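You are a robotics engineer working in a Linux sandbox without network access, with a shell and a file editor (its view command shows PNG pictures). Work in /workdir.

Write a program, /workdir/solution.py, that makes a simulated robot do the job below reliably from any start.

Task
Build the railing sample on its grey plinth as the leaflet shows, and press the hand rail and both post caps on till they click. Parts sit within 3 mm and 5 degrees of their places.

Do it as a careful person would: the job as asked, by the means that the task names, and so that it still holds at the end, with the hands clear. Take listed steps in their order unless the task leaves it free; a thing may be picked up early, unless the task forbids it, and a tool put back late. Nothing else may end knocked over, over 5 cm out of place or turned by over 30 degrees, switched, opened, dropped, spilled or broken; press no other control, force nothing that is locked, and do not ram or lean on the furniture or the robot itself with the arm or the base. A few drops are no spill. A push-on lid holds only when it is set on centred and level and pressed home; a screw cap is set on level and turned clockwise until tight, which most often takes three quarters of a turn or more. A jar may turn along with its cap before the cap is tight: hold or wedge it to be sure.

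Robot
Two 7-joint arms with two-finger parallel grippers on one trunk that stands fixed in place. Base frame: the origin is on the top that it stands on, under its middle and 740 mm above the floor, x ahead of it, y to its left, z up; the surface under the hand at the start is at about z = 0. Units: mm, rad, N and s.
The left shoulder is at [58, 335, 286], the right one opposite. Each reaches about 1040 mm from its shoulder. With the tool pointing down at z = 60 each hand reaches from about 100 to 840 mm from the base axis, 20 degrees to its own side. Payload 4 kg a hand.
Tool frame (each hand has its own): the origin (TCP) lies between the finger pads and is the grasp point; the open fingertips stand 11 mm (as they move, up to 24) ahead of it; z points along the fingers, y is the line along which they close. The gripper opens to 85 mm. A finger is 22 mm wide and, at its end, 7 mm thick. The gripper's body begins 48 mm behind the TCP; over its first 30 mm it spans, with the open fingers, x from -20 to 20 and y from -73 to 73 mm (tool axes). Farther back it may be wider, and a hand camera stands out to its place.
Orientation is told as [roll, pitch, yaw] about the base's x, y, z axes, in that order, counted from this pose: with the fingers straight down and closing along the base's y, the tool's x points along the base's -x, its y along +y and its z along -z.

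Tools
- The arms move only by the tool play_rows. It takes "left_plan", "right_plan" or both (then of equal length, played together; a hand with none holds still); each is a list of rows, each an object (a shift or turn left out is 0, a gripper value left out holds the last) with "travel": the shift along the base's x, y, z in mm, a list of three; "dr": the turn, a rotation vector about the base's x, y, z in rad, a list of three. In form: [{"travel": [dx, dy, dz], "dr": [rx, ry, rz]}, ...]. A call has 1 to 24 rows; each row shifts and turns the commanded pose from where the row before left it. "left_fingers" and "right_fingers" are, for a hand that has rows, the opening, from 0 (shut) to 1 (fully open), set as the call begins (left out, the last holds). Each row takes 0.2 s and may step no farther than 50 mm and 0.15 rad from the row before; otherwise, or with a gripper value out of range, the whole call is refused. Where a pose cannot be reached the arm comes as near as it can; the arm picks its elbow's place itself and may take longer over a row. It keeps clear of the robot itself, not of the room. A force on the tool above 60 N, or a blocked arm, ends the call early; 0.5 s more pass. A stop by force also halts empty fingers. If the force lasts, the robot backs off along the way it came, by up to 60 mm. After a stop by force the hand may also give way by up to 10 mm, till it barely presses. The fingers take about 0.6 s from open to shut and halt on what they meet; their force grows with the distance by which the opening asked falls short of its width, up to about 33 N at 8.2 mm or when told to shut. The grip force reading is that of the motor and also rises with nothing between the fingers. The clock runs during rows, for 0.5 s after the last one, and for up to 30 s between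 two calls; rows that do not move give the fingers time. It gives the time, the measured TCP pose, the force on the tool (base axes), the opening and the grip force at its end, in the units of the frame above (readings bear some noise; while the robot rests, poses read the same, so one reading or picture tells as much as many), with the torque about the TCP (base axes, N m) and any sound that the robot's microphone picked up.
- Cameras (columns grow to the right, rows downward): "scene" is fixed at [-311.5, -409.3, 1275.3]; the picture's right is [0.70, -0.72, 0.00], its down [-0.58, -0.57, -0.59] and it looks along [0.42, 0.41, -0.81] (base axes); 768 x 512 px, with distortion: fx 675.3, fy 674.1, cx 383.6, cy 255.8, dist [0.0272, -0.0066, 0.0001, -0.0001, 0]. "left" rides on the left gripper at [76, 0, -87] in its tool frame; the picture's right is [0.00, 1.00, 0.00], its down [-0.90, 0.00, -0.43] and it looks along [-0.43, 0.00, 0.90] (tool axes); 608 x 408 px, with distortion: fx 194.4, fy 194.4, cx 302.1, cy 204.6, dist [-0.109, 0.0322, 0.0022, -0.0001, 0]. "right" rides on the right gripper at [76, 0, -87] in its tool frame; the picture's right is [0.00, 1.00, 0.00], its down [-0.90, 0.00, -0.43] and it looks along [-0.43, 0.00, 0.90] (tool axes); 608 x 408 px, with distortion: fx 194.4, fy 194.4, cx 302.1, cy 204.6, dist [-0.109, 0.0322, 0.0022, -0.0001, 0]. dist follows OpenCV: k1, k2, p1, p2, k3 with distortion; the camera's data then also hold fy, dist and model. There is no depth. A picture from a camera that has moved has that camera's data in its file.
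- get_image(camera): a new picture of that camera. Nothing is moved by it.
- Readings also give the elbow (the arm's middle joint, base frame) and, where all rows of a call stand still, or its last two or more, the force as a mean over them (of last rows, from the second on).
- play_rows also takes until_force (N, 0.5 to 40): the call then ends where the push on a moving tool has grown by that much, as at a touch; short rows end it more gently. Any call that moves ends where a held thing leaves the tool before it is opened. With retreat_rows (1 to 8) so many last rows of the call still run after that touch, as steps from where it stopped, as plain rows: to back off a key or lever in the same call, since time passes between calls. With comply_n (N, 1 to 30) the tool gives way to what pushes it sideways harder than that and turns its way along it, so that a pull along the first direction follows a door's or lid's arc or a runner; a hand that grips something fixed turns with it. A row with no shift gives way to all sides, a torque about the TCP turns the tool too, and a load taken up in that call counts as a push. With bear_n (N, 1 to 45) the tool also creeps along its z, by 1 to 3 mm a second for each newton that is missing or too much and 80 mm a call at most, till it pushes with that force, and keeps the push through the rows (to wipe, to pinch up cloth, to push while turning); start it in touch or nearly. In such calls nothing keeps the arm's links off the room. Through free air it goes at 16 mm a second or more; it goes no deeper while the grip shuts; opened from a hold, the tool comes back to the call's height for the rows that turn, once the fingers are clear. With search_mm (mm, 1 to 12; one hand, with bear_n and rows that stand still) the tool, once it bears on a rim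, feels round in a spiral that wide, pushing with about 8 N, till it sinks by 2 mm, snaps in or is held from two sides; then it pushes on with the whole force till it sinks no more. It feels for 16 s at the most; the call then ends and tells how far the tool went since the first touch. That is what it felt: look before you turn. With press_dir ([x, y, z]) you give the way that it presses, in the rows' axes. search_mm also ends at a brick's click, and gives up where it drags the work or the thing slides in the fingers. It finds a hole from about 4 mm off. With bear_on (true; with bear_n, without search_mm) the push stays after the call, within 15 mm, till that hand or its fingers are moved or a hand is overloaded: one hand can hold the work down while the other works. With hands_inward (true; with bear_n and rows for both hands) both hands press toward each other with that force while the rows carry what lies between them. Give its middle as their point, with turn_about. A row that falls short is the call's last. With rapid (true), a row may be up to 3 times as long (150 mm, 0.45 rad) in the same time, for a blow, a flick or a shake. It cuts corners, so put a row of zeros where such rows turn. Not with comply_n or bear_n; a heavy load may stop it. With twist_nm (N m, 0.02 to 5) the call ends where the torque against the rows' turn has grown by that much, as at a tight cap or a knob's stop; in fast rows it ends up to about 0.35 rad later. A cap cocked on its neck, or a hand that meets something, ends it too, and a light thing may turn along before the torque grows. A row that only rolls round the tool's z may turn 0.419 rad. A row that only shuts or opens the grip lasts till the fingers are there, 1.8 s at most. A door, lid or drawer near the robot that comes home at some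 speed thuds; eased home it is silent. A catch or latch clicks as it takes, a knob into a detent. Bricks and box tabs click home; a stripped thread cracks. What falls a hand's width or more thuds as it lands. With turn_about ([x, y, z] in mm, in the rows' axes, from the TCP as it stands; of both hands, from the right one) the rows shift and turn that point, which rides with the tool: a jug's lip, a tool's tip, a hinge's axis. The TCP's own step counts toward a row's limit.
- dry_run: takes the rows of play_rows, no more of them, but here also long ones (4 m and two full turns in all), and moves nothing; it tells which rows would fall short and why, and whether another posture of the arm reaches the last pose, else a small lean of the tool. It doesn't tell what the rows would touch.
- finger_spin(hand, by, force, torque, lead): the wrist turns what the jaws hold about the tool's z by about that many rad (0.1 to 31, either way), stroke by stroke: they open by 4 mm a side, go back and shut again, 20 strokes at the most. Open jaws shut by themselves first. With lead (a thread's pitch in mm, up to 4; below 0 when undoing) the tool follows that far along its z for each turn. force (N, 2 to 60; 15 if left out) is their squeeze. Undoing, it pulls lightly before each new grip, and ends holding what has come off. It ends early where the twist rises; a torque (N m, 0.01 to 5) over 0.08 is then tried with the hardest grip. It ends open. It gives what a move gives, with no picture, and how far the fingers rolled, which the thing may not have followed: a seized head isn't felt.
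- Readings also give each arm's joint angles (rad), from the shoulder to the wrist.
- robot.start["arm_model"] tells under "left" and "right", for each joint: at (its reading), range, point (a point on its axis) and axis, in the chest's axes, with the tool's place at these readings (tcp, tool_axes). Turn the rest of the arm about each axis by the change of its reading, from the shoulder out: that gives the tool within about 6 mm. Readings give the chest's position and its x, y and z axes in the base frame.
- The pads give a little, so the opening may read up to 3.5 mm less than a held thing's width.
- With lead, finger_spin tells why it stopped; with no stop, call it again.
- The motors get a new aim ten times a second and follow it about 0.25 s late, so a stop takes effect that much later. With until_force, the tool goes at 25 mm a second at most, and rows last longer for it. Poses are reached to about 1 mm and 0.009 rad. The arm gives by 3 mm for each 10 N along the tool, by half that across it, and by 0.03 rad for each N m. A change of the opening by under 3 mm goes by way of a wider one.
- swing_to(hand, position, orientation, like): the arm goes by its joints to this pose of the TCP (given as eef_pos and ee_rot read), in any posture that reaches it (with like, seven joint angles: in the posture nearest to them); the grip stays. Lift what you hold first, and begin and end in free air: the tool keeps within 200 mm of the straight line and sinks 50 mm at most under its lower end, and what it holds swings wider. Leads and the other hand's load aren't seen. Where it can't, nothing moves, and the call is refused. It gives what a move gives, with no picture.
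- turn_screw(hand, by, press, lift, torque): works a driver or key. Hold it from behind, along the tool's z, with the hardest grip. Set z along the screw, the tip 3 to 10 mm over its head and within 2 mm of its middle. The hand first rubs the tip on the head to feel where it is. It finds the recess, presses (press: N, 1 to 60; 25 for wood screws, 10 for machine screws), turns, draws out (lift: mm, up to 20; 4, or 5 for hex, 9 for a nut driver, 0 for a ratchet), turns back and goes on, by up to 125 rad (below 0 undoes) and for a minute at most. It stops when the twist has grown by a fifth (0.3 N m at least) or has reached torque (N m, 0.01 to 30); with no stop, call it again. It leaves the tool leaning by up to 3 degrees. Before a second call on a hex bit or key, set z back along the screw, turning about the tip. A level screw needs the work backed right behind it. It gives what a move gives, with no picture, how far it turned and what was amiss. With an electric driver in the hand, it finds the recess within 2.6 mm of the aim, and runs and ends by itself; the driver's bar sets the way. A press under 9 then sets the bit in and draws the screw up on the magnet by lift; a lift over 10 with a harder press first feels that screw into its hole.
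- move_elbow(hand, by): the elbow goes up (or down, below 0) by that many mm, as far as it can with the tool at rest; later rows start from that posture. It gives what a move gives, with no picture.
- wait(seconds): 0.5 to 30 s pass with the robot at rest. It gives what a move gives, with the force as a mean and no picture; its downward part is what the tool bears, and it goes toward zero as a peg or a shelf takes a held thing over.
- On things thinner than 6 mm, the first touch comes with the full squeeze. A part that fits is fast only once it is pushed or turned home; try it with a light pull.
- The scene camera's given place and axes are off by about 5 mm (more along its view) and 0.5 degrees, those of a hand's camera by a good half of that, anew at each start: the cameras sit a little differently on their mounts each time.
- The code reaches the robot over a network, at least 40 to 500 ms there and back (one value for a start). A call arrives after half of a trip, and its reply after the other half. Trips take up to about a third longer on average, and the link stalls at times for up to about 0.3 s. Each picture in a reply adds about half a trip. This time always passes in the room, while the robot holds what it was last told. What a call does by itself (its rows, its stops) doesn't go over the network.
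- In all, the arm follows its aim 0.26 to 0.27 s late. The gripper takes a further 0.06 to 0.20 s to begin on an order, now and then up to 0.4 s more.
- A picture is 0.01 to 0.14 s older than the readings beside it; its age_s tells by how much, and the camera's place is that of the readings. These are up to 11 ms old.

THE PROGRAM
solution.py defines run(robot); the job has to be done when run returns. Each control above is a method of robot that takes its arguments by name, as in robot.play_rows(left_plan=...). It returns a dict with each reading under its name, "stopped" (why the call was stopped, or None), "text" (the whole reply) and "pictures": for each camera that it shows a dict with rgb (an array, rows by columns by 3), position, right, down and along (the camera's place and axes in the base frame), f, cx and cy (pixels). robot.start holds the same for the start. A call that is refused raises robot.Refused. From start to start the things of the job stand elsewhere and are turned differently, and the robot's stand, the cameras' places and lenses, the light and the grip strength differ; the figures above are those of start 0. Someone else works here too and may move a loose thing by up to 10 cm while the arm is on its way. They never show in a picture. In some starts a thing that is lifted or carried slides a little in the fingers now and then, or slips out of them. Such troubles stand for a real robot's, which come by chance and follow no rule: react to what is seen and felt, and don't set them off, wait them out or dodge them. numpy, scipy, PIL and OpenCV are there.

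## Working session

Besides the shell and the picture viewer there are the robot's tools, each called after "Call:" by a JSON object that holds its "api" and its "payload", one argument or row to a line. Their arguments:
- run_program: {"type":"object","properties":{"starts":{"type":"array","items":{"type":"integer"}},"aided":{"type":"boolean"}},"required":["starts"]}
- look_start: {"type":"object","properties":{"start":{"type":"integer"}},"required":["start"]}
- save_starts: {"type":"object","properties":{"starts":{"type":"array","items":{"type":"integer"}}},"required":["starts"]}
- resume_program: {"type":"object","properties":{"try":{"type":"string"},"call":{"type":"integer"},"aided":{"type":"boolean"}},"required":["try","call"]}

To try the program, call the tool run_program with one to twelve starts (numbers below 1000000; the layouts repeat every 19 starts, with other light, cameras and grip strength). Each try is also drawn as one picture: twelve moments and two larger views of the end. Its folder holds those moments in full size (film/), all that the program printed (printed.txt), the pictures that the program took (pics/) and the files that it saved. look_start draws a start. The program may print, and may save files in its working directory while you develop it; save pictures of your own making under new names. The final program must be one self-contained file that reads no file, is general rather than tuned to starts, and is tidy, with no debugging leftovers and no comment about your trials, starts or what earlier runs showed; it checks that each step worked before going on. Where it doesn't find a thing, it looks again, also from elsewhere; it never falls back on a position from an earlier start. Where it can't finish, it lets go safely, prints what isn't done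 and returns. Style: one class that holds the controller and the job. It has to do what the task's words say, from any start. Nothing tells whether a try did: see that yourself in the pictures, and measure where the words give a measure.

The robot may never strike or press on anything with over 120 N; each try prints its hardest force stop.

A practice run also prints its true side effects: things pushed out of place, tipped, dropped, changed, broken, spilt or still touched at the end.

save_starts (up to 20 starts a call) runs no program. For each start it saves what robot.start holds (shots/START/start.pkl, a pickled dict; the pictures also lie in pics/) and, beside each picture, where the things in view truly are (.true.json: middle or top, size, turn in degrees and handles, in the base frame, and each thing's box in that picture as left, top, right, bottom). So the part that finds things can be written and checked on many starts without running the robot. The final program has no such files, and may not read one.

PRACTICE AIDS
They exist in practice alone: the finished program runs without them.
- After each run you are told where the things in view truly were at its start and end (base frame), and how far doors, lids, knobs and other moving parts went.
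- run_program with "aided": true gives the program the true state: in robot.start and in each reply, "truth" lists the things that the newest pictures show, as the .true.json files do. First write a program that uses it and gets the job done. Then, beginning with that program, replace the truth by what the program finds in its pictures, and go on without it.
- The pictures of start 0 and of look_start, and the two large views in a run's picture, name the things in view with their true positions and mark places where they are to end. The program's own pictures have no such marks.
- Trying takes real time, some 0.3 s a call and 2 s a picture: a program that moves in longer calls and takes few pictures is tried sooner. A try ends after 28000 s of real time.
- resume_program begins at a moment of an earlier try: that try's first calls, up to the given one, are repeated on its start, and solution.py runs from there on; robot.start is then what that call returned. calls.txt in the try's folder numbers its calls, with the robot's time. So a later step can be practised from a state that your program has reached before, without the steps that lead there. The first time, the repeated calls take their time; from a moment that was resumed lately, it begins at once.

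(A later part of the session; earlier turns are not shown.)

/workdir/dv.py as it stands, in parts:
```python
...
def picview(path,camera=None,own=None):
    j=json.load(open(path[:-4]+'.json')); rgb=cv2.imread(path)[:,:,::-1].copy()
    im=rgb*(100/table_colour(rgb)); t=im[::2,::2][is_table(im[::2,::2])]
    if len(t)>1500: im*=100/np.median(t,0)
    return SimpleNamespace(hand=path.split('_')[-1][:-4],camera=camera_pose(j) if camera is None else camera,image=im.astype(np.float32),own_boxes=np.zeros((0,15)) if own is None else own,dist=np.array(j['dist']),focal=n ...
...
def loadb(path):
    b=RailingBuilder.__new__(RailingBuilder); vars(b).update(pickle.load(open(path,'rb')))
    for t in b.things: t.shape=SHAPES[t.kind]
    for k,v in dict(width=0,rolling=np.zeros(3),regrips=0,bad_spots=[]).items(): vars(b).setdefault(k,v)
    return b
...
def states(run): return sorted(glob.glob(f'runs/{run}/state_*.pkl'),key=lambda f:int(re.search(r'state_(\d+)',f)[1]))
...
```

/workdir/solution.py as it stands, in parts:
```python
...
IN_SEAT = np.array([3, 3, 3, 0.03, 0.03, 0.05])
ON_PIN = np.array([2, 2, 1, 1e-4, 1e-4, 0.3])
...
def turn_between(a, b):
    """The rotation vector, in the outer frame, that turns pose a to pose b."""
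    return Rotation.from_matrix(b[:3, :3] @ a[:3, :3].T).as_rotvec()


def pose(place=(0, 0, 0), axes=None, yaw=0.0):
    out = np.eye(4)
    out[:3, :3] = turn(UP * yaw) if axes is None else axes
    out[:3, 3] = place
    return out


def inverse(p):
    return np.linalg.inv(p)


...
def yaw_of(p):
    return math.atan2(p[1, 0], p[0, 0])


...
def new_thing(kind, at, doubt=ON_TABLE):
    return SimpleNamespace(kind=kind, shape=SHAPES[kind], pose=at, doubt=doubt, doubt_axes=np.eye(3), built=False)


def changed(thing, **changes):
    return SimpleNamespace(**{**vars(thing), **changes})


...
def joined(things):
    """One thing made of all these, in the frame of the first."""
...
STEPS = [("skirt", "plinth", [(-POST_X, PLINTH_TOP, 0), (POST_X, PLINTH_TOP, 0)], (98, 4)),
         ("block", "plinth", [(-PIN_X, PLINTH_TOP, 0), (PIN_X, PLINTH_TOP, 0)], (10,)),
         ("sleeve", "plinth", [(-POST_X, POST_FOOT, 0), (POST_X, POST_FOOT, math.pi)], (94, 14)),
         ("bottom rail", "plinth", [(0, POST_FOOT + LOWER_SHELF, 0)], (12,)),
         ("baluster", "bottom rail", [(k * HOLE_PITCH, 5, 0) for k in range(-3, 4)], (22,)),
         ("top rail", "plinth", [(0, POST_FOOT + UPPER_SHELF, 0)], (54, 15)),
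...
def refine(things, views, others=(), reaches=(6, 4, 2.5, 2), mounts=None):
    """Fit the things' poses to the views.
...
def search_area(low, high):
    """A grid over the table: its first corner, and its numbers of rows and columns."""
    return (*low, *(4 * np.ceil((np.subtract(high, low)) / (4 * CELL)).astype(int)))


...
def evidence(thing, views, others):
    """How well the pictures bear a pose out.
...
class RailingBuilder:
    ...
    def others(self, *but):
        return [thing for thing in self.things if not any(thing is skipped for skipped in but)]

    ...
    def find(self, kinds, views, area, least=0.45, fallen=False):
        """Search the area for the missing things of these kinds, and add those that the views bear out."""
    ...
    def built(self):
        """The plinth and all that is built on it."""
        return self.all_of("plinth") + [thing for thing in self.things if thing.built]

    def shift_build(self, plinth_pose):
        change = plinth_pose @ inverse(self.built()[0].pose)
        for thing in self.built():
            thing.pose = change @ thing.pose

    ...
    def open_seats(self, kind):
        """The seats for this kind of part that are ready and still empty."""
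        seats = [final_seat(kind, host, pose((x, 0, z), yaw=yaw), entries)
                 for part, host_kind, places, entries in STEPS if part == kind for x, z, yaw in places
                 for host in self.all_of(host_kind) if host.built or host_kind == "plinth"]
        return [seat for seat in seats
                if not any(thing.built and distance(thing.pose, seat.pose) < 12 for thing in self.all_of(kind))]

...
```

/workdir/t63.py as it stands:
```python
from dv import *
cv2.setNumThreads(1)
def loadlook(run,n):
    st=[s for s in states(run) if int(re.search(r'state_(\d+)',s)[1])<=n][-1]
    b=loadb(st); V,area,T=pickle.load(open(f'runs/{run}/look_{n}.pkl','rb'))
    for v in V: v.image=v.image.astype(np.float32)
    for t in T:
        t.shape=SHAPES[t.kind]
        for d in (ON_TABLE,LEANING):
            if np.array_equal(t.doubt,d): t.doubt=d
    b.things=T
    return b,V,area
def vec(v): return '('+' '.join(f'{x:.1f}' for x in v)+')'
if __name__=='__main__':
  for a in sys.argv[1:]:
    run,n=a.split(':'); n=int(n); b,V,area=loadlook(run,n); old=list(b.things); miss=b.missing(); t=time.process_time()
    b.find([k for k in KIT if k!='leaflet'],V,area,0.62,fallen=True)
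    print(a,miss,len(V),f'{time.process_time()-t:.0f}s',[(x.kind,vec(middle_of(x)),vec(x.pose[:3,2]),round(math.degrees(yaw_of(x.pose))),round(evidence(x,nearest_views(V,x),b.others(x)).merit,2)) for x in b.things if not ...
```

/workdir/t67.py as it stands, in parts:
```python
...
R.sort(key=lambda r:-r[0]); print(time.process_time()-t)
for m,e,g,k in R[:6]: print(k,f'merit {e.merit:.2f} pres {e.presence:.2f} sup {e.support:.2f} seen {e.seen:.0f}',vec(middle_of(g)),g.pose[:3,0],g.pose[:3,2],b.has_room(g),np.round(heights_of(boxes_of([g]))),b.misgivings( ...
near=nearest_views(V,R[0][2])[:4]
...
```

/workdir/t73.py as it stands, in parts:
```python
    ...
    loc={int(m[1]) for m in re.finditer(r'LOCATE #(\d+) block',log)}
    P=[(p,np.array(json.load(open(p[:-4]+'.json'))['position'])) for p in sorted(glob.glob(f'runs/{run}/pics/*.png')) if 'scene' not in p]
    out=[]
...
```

View /workdir/chk_last.png

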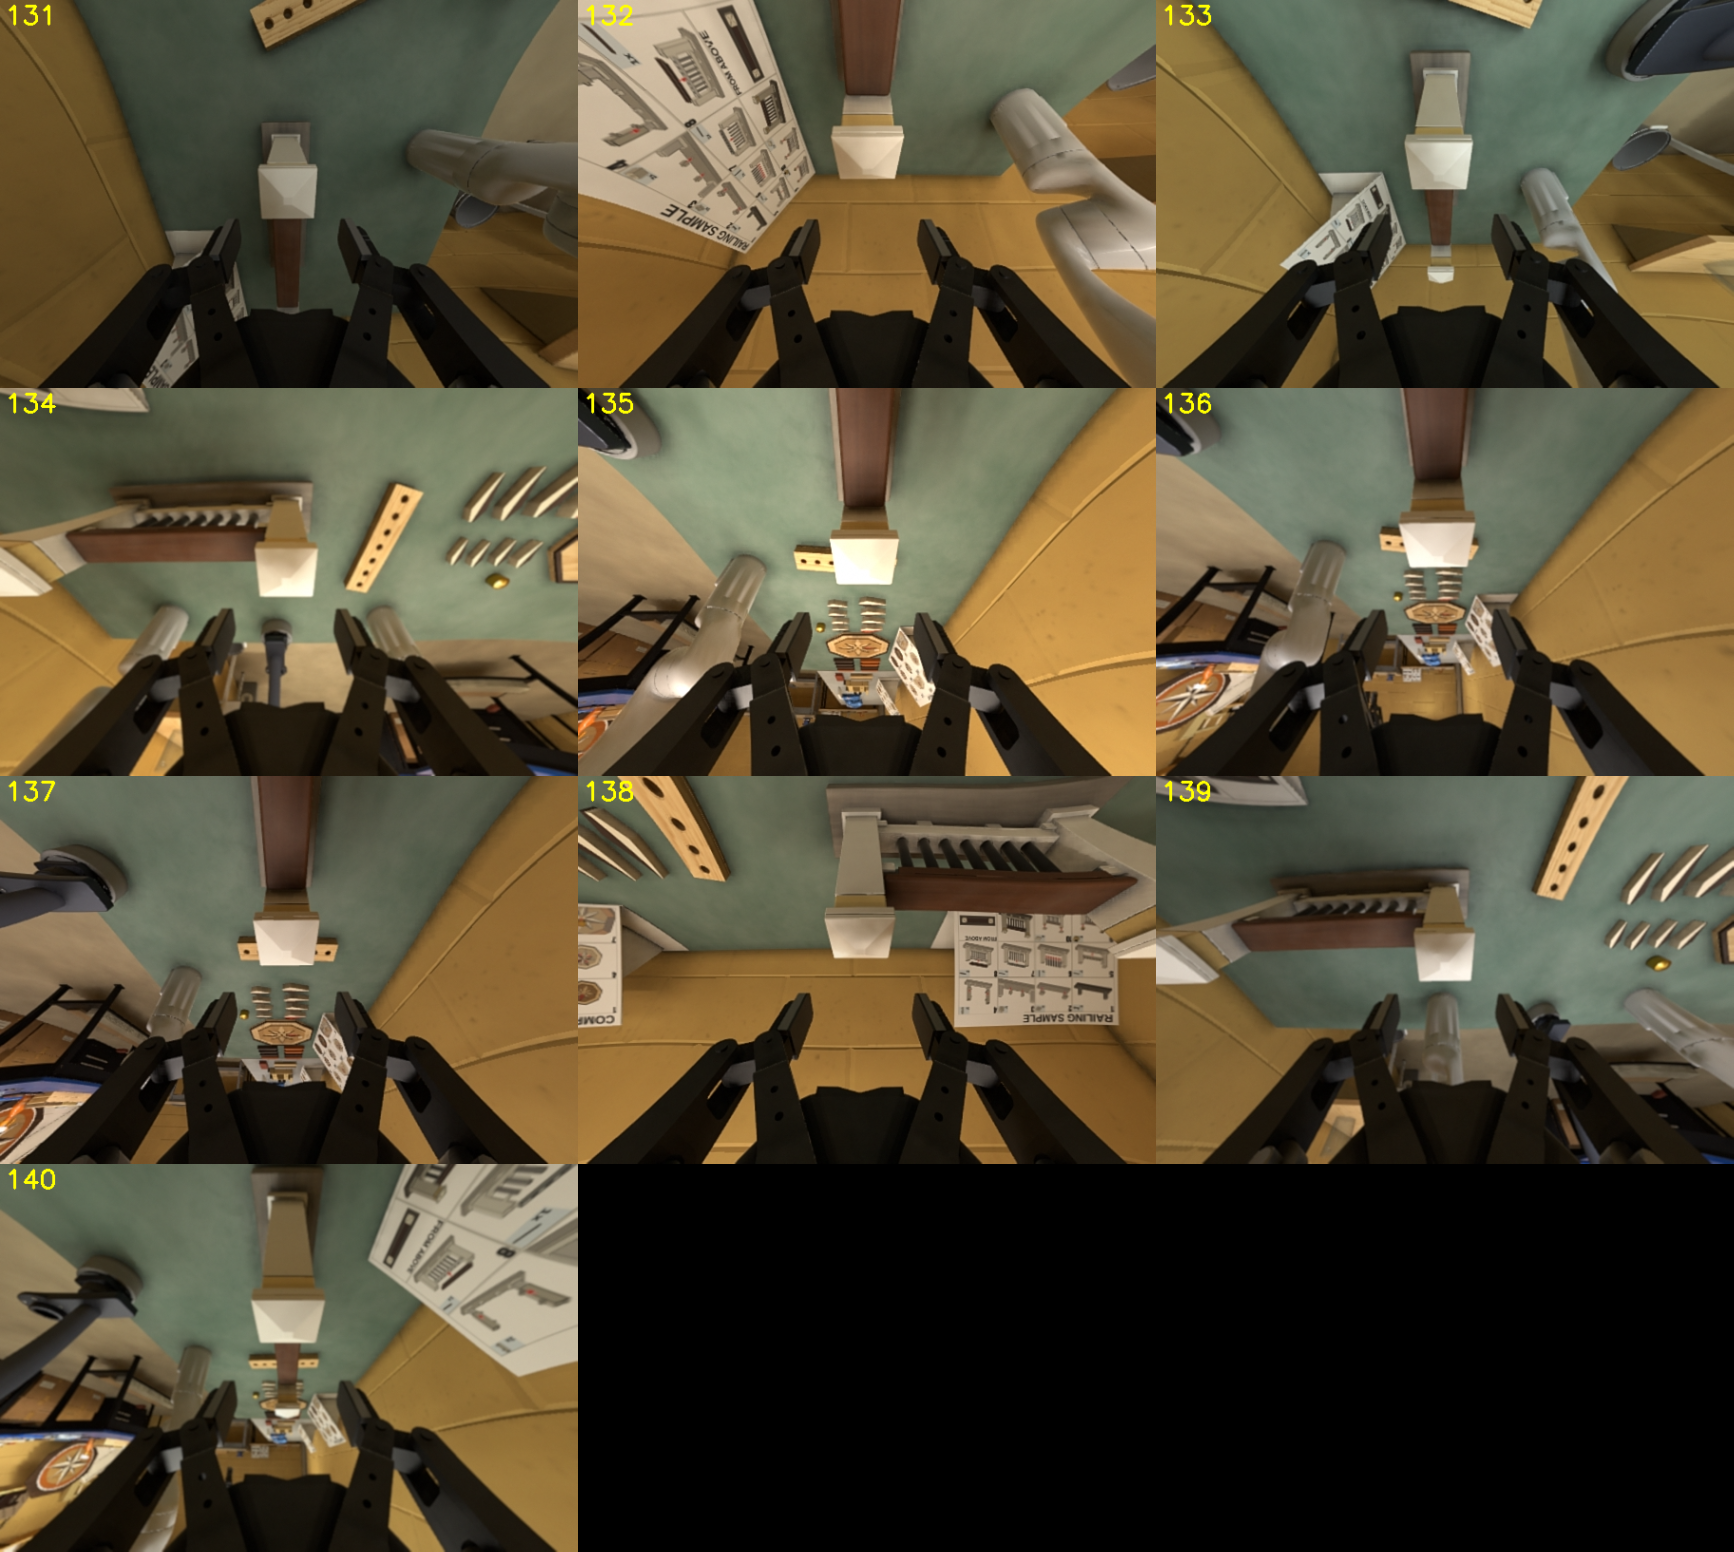

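View /workdir/chk_end.png

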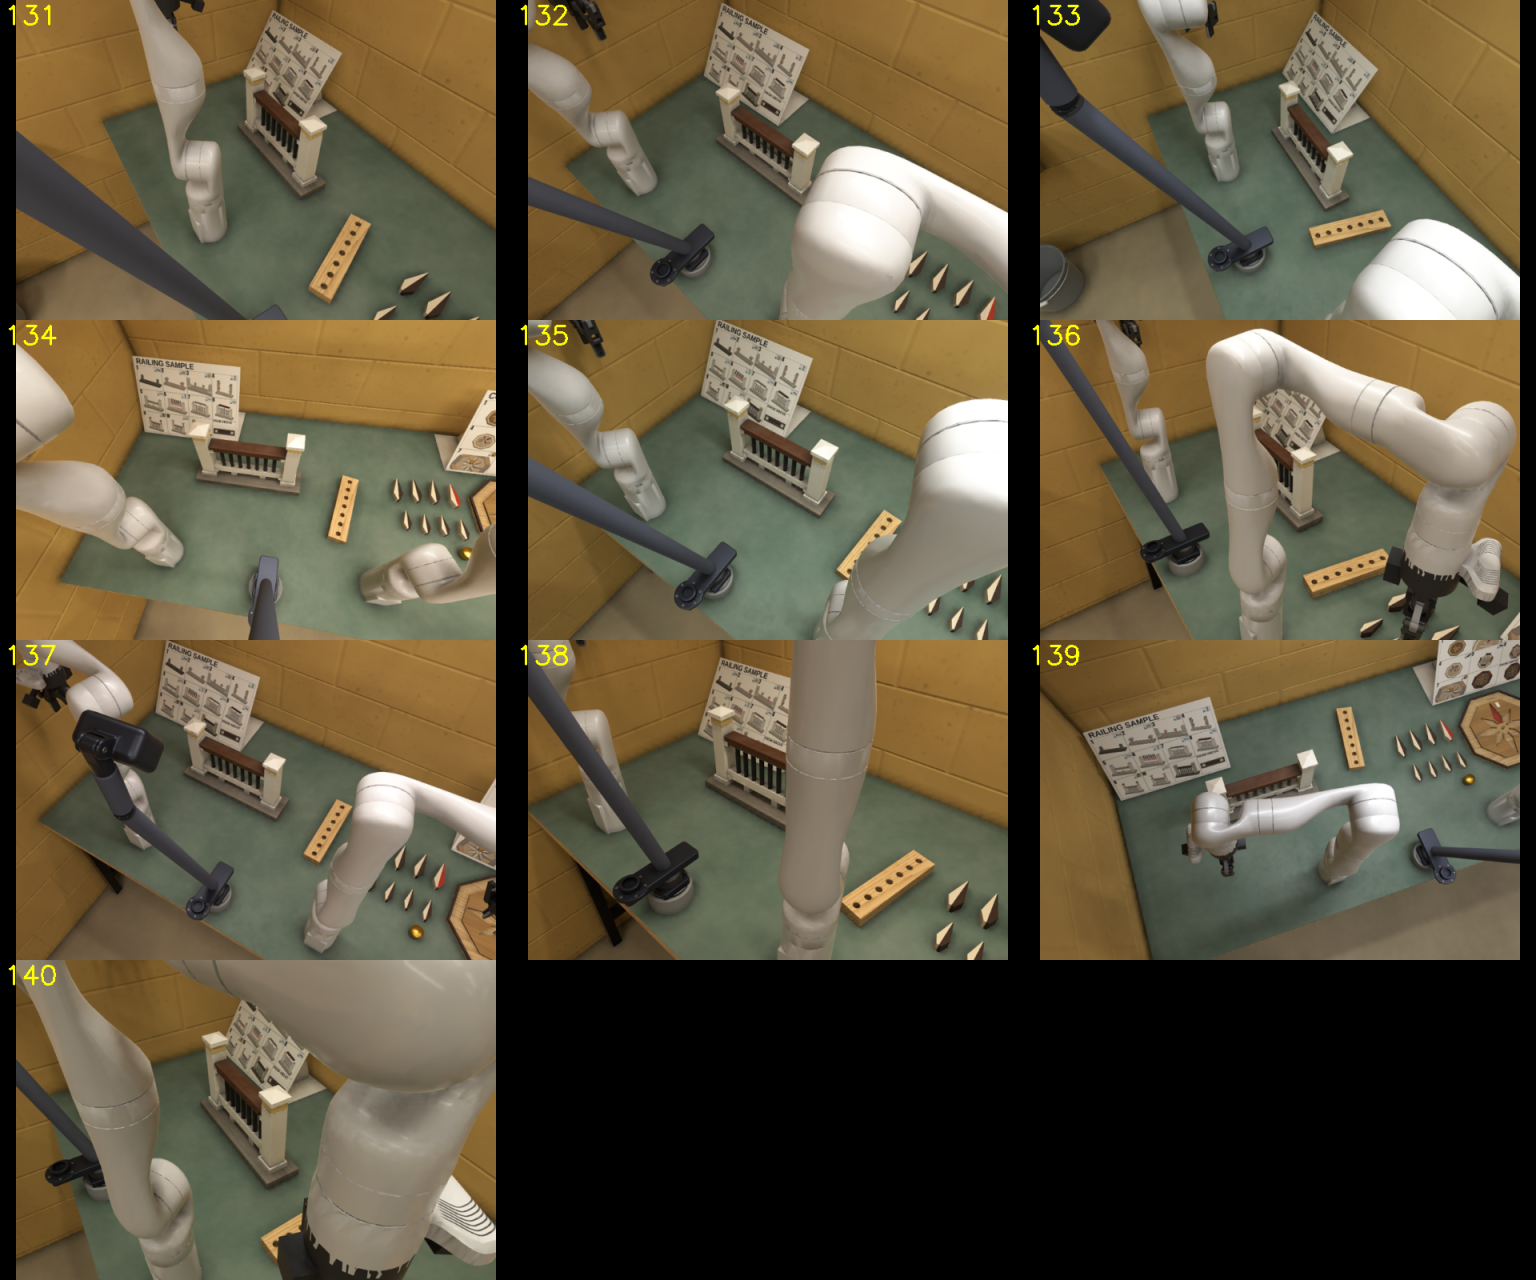

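```bash
cd /workdir; cat > t75.py <<'E'
from t63 import *
run='035_start138'
P=sorted(glob.glob(f'runs/{run}/pics/*.png'),key=lambda f:int(os.path.basename(f).split('_')[0]))
P=[p for p in P if 'scene' not in p]
V=[picview(p) for p in P[-12:]]
b=loadb(states('032_start120')[0]); b.things=[new_thing('plinth',pose((387,70,0),yaw=math.pi/2))]
sv=[picview(p) for p in P[:16]]; b.things=[]; b.mirages=[]
b.find(['plinth'],sv,search_area((100,-300),(640,500)),least=0.3); pl=b.things[0]; pl.built=False; print('plinth',vec(pl.pose[:3,3]),math.degrees(yaw_of(pl.pose)))
for kind,*_ in STEPS:
    for s in b.open_seats(kind):
        t=new_thing(kind,s.pose); t.built=True; b.things.append(t)
whole=joined(b.built()); whole.doubt=np.array([4,4,0.5,.002,.002,.02]); refine([whole],V,[]); b.shift_build(whole.pose)
for t in b.things[1:]:
    c=changed(t,doubt=IN_SEAT if t.kind!='block' else ON_PIN); refine([c],V,b.others(t),reaches=(4,3,2,2)); e=evidence(c,V,b.others(t)); d=inverse(t.pose)@c.pose
    print(t.kind,vec(d[:3,3]),vec(np.degrees(turn_between(np.eye(4),d))),f'sup {e.support:.2f} seen {e.seen:.0f}')
im=cv2.imread(P[-1])[0:200,240:608]; cv2.imwrite('v/m.png',cv2.resize(im,None,fx=4,fy=4,interpolation=cv2.INTER_CUBIC))
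E
python t75.py; cmp solution.py runs/035_start138/solution.py && echo same; grep -n "#" solution.py | grep -iE "start [0-9]|trial run|earlier|debug|test" | head
```

```text
plinth (386.6 72.3 -0.0) 89.79876465666243
skirt (-0.0 -1.0 0.9) (-2.8 -0.4 0.1) sup 0.57 seen 77
skirt (-1.7 -0.3 0.1) (-1.4 1.1 -0.1) sup 0.38 seen 131
block (-0.3 0.4 -0.1) (0.0 0.0 -1.9) sup 0.41 seen 64
block (-0.2 0.0 -0.4) (0.0 0.0 -1.3) sup 0.26 seen 58
sleeve (-1.2 2.2 3.5) (-0.4 -0.2 0.1) sup 0.29 seen 133
sleeve (1.2 -0.1 -0.7) (-0.2 -0.2 -0.5) sup 0.52 seen 179
bottom rail (-1.0 -0.2 -0.0) (-0.9 -0.0 -0.1) sup 0.39 seen 352
baluster (-1.5 -0.4 0.0) (-0.5 0.7 -0.1) sup 0.27 seen 27
baluster (-1.3 -0.8 0.0) (-0.2 0.0 0.0) sup 0.56 seen 27
baluster (-0.0 -1.0 -0.0) (0.4 -0.1 0.4) sup 0.64 seen 33
baluster (-0.4 -0.2 -0.0) (0.3 -0.1 0.3) sup 0.57 seen 41
baluster (0.5 -0.3 -0.0) (0.4 -0.0 0.0) sup 0.45 seen 47
baluster (-1.3 0.9 -0.0) (-0.6 -0.3 0.1) sup 0.53 seen 49
baluster (1.2 -1.1 -0.0) (0.1 0.4 -0.8) sup 0.57 seen 45
top rail (-0.1 2.7 0.1) (0.0 -0.0 -0.2) sup 0.62 seen 78
hand rail (-1.1 -0.8 -2.8) (1.5 -0.1 0.1) sup 0.64 seen 466
light (-1.5 2.0 1.3) (-0.1 0.1 0.1) sup 0.68 seen 39
light (-0.1 0.2 -1.4) (0.1 0.0 0.0) sup 0.64 seen 83
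cap (-0.5 -0.2 -1.0) (1.9 0.3 -0.2) sup 0.34 seen 149
cap (0.5 0.2 -0.7) (0.2 -0.5 0.3) sup 0.32 seen 352
same
```

View /workdir/v/m.png

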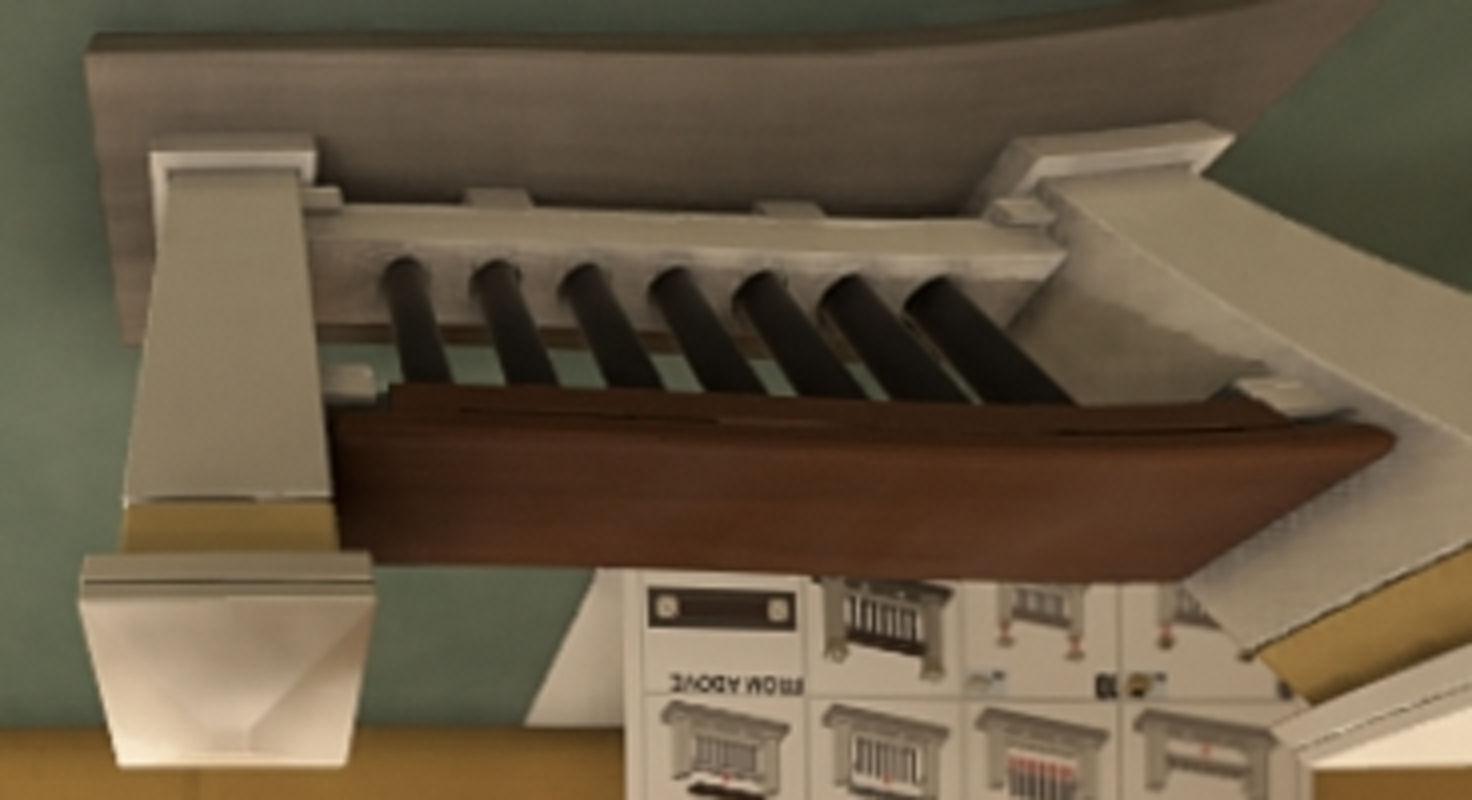

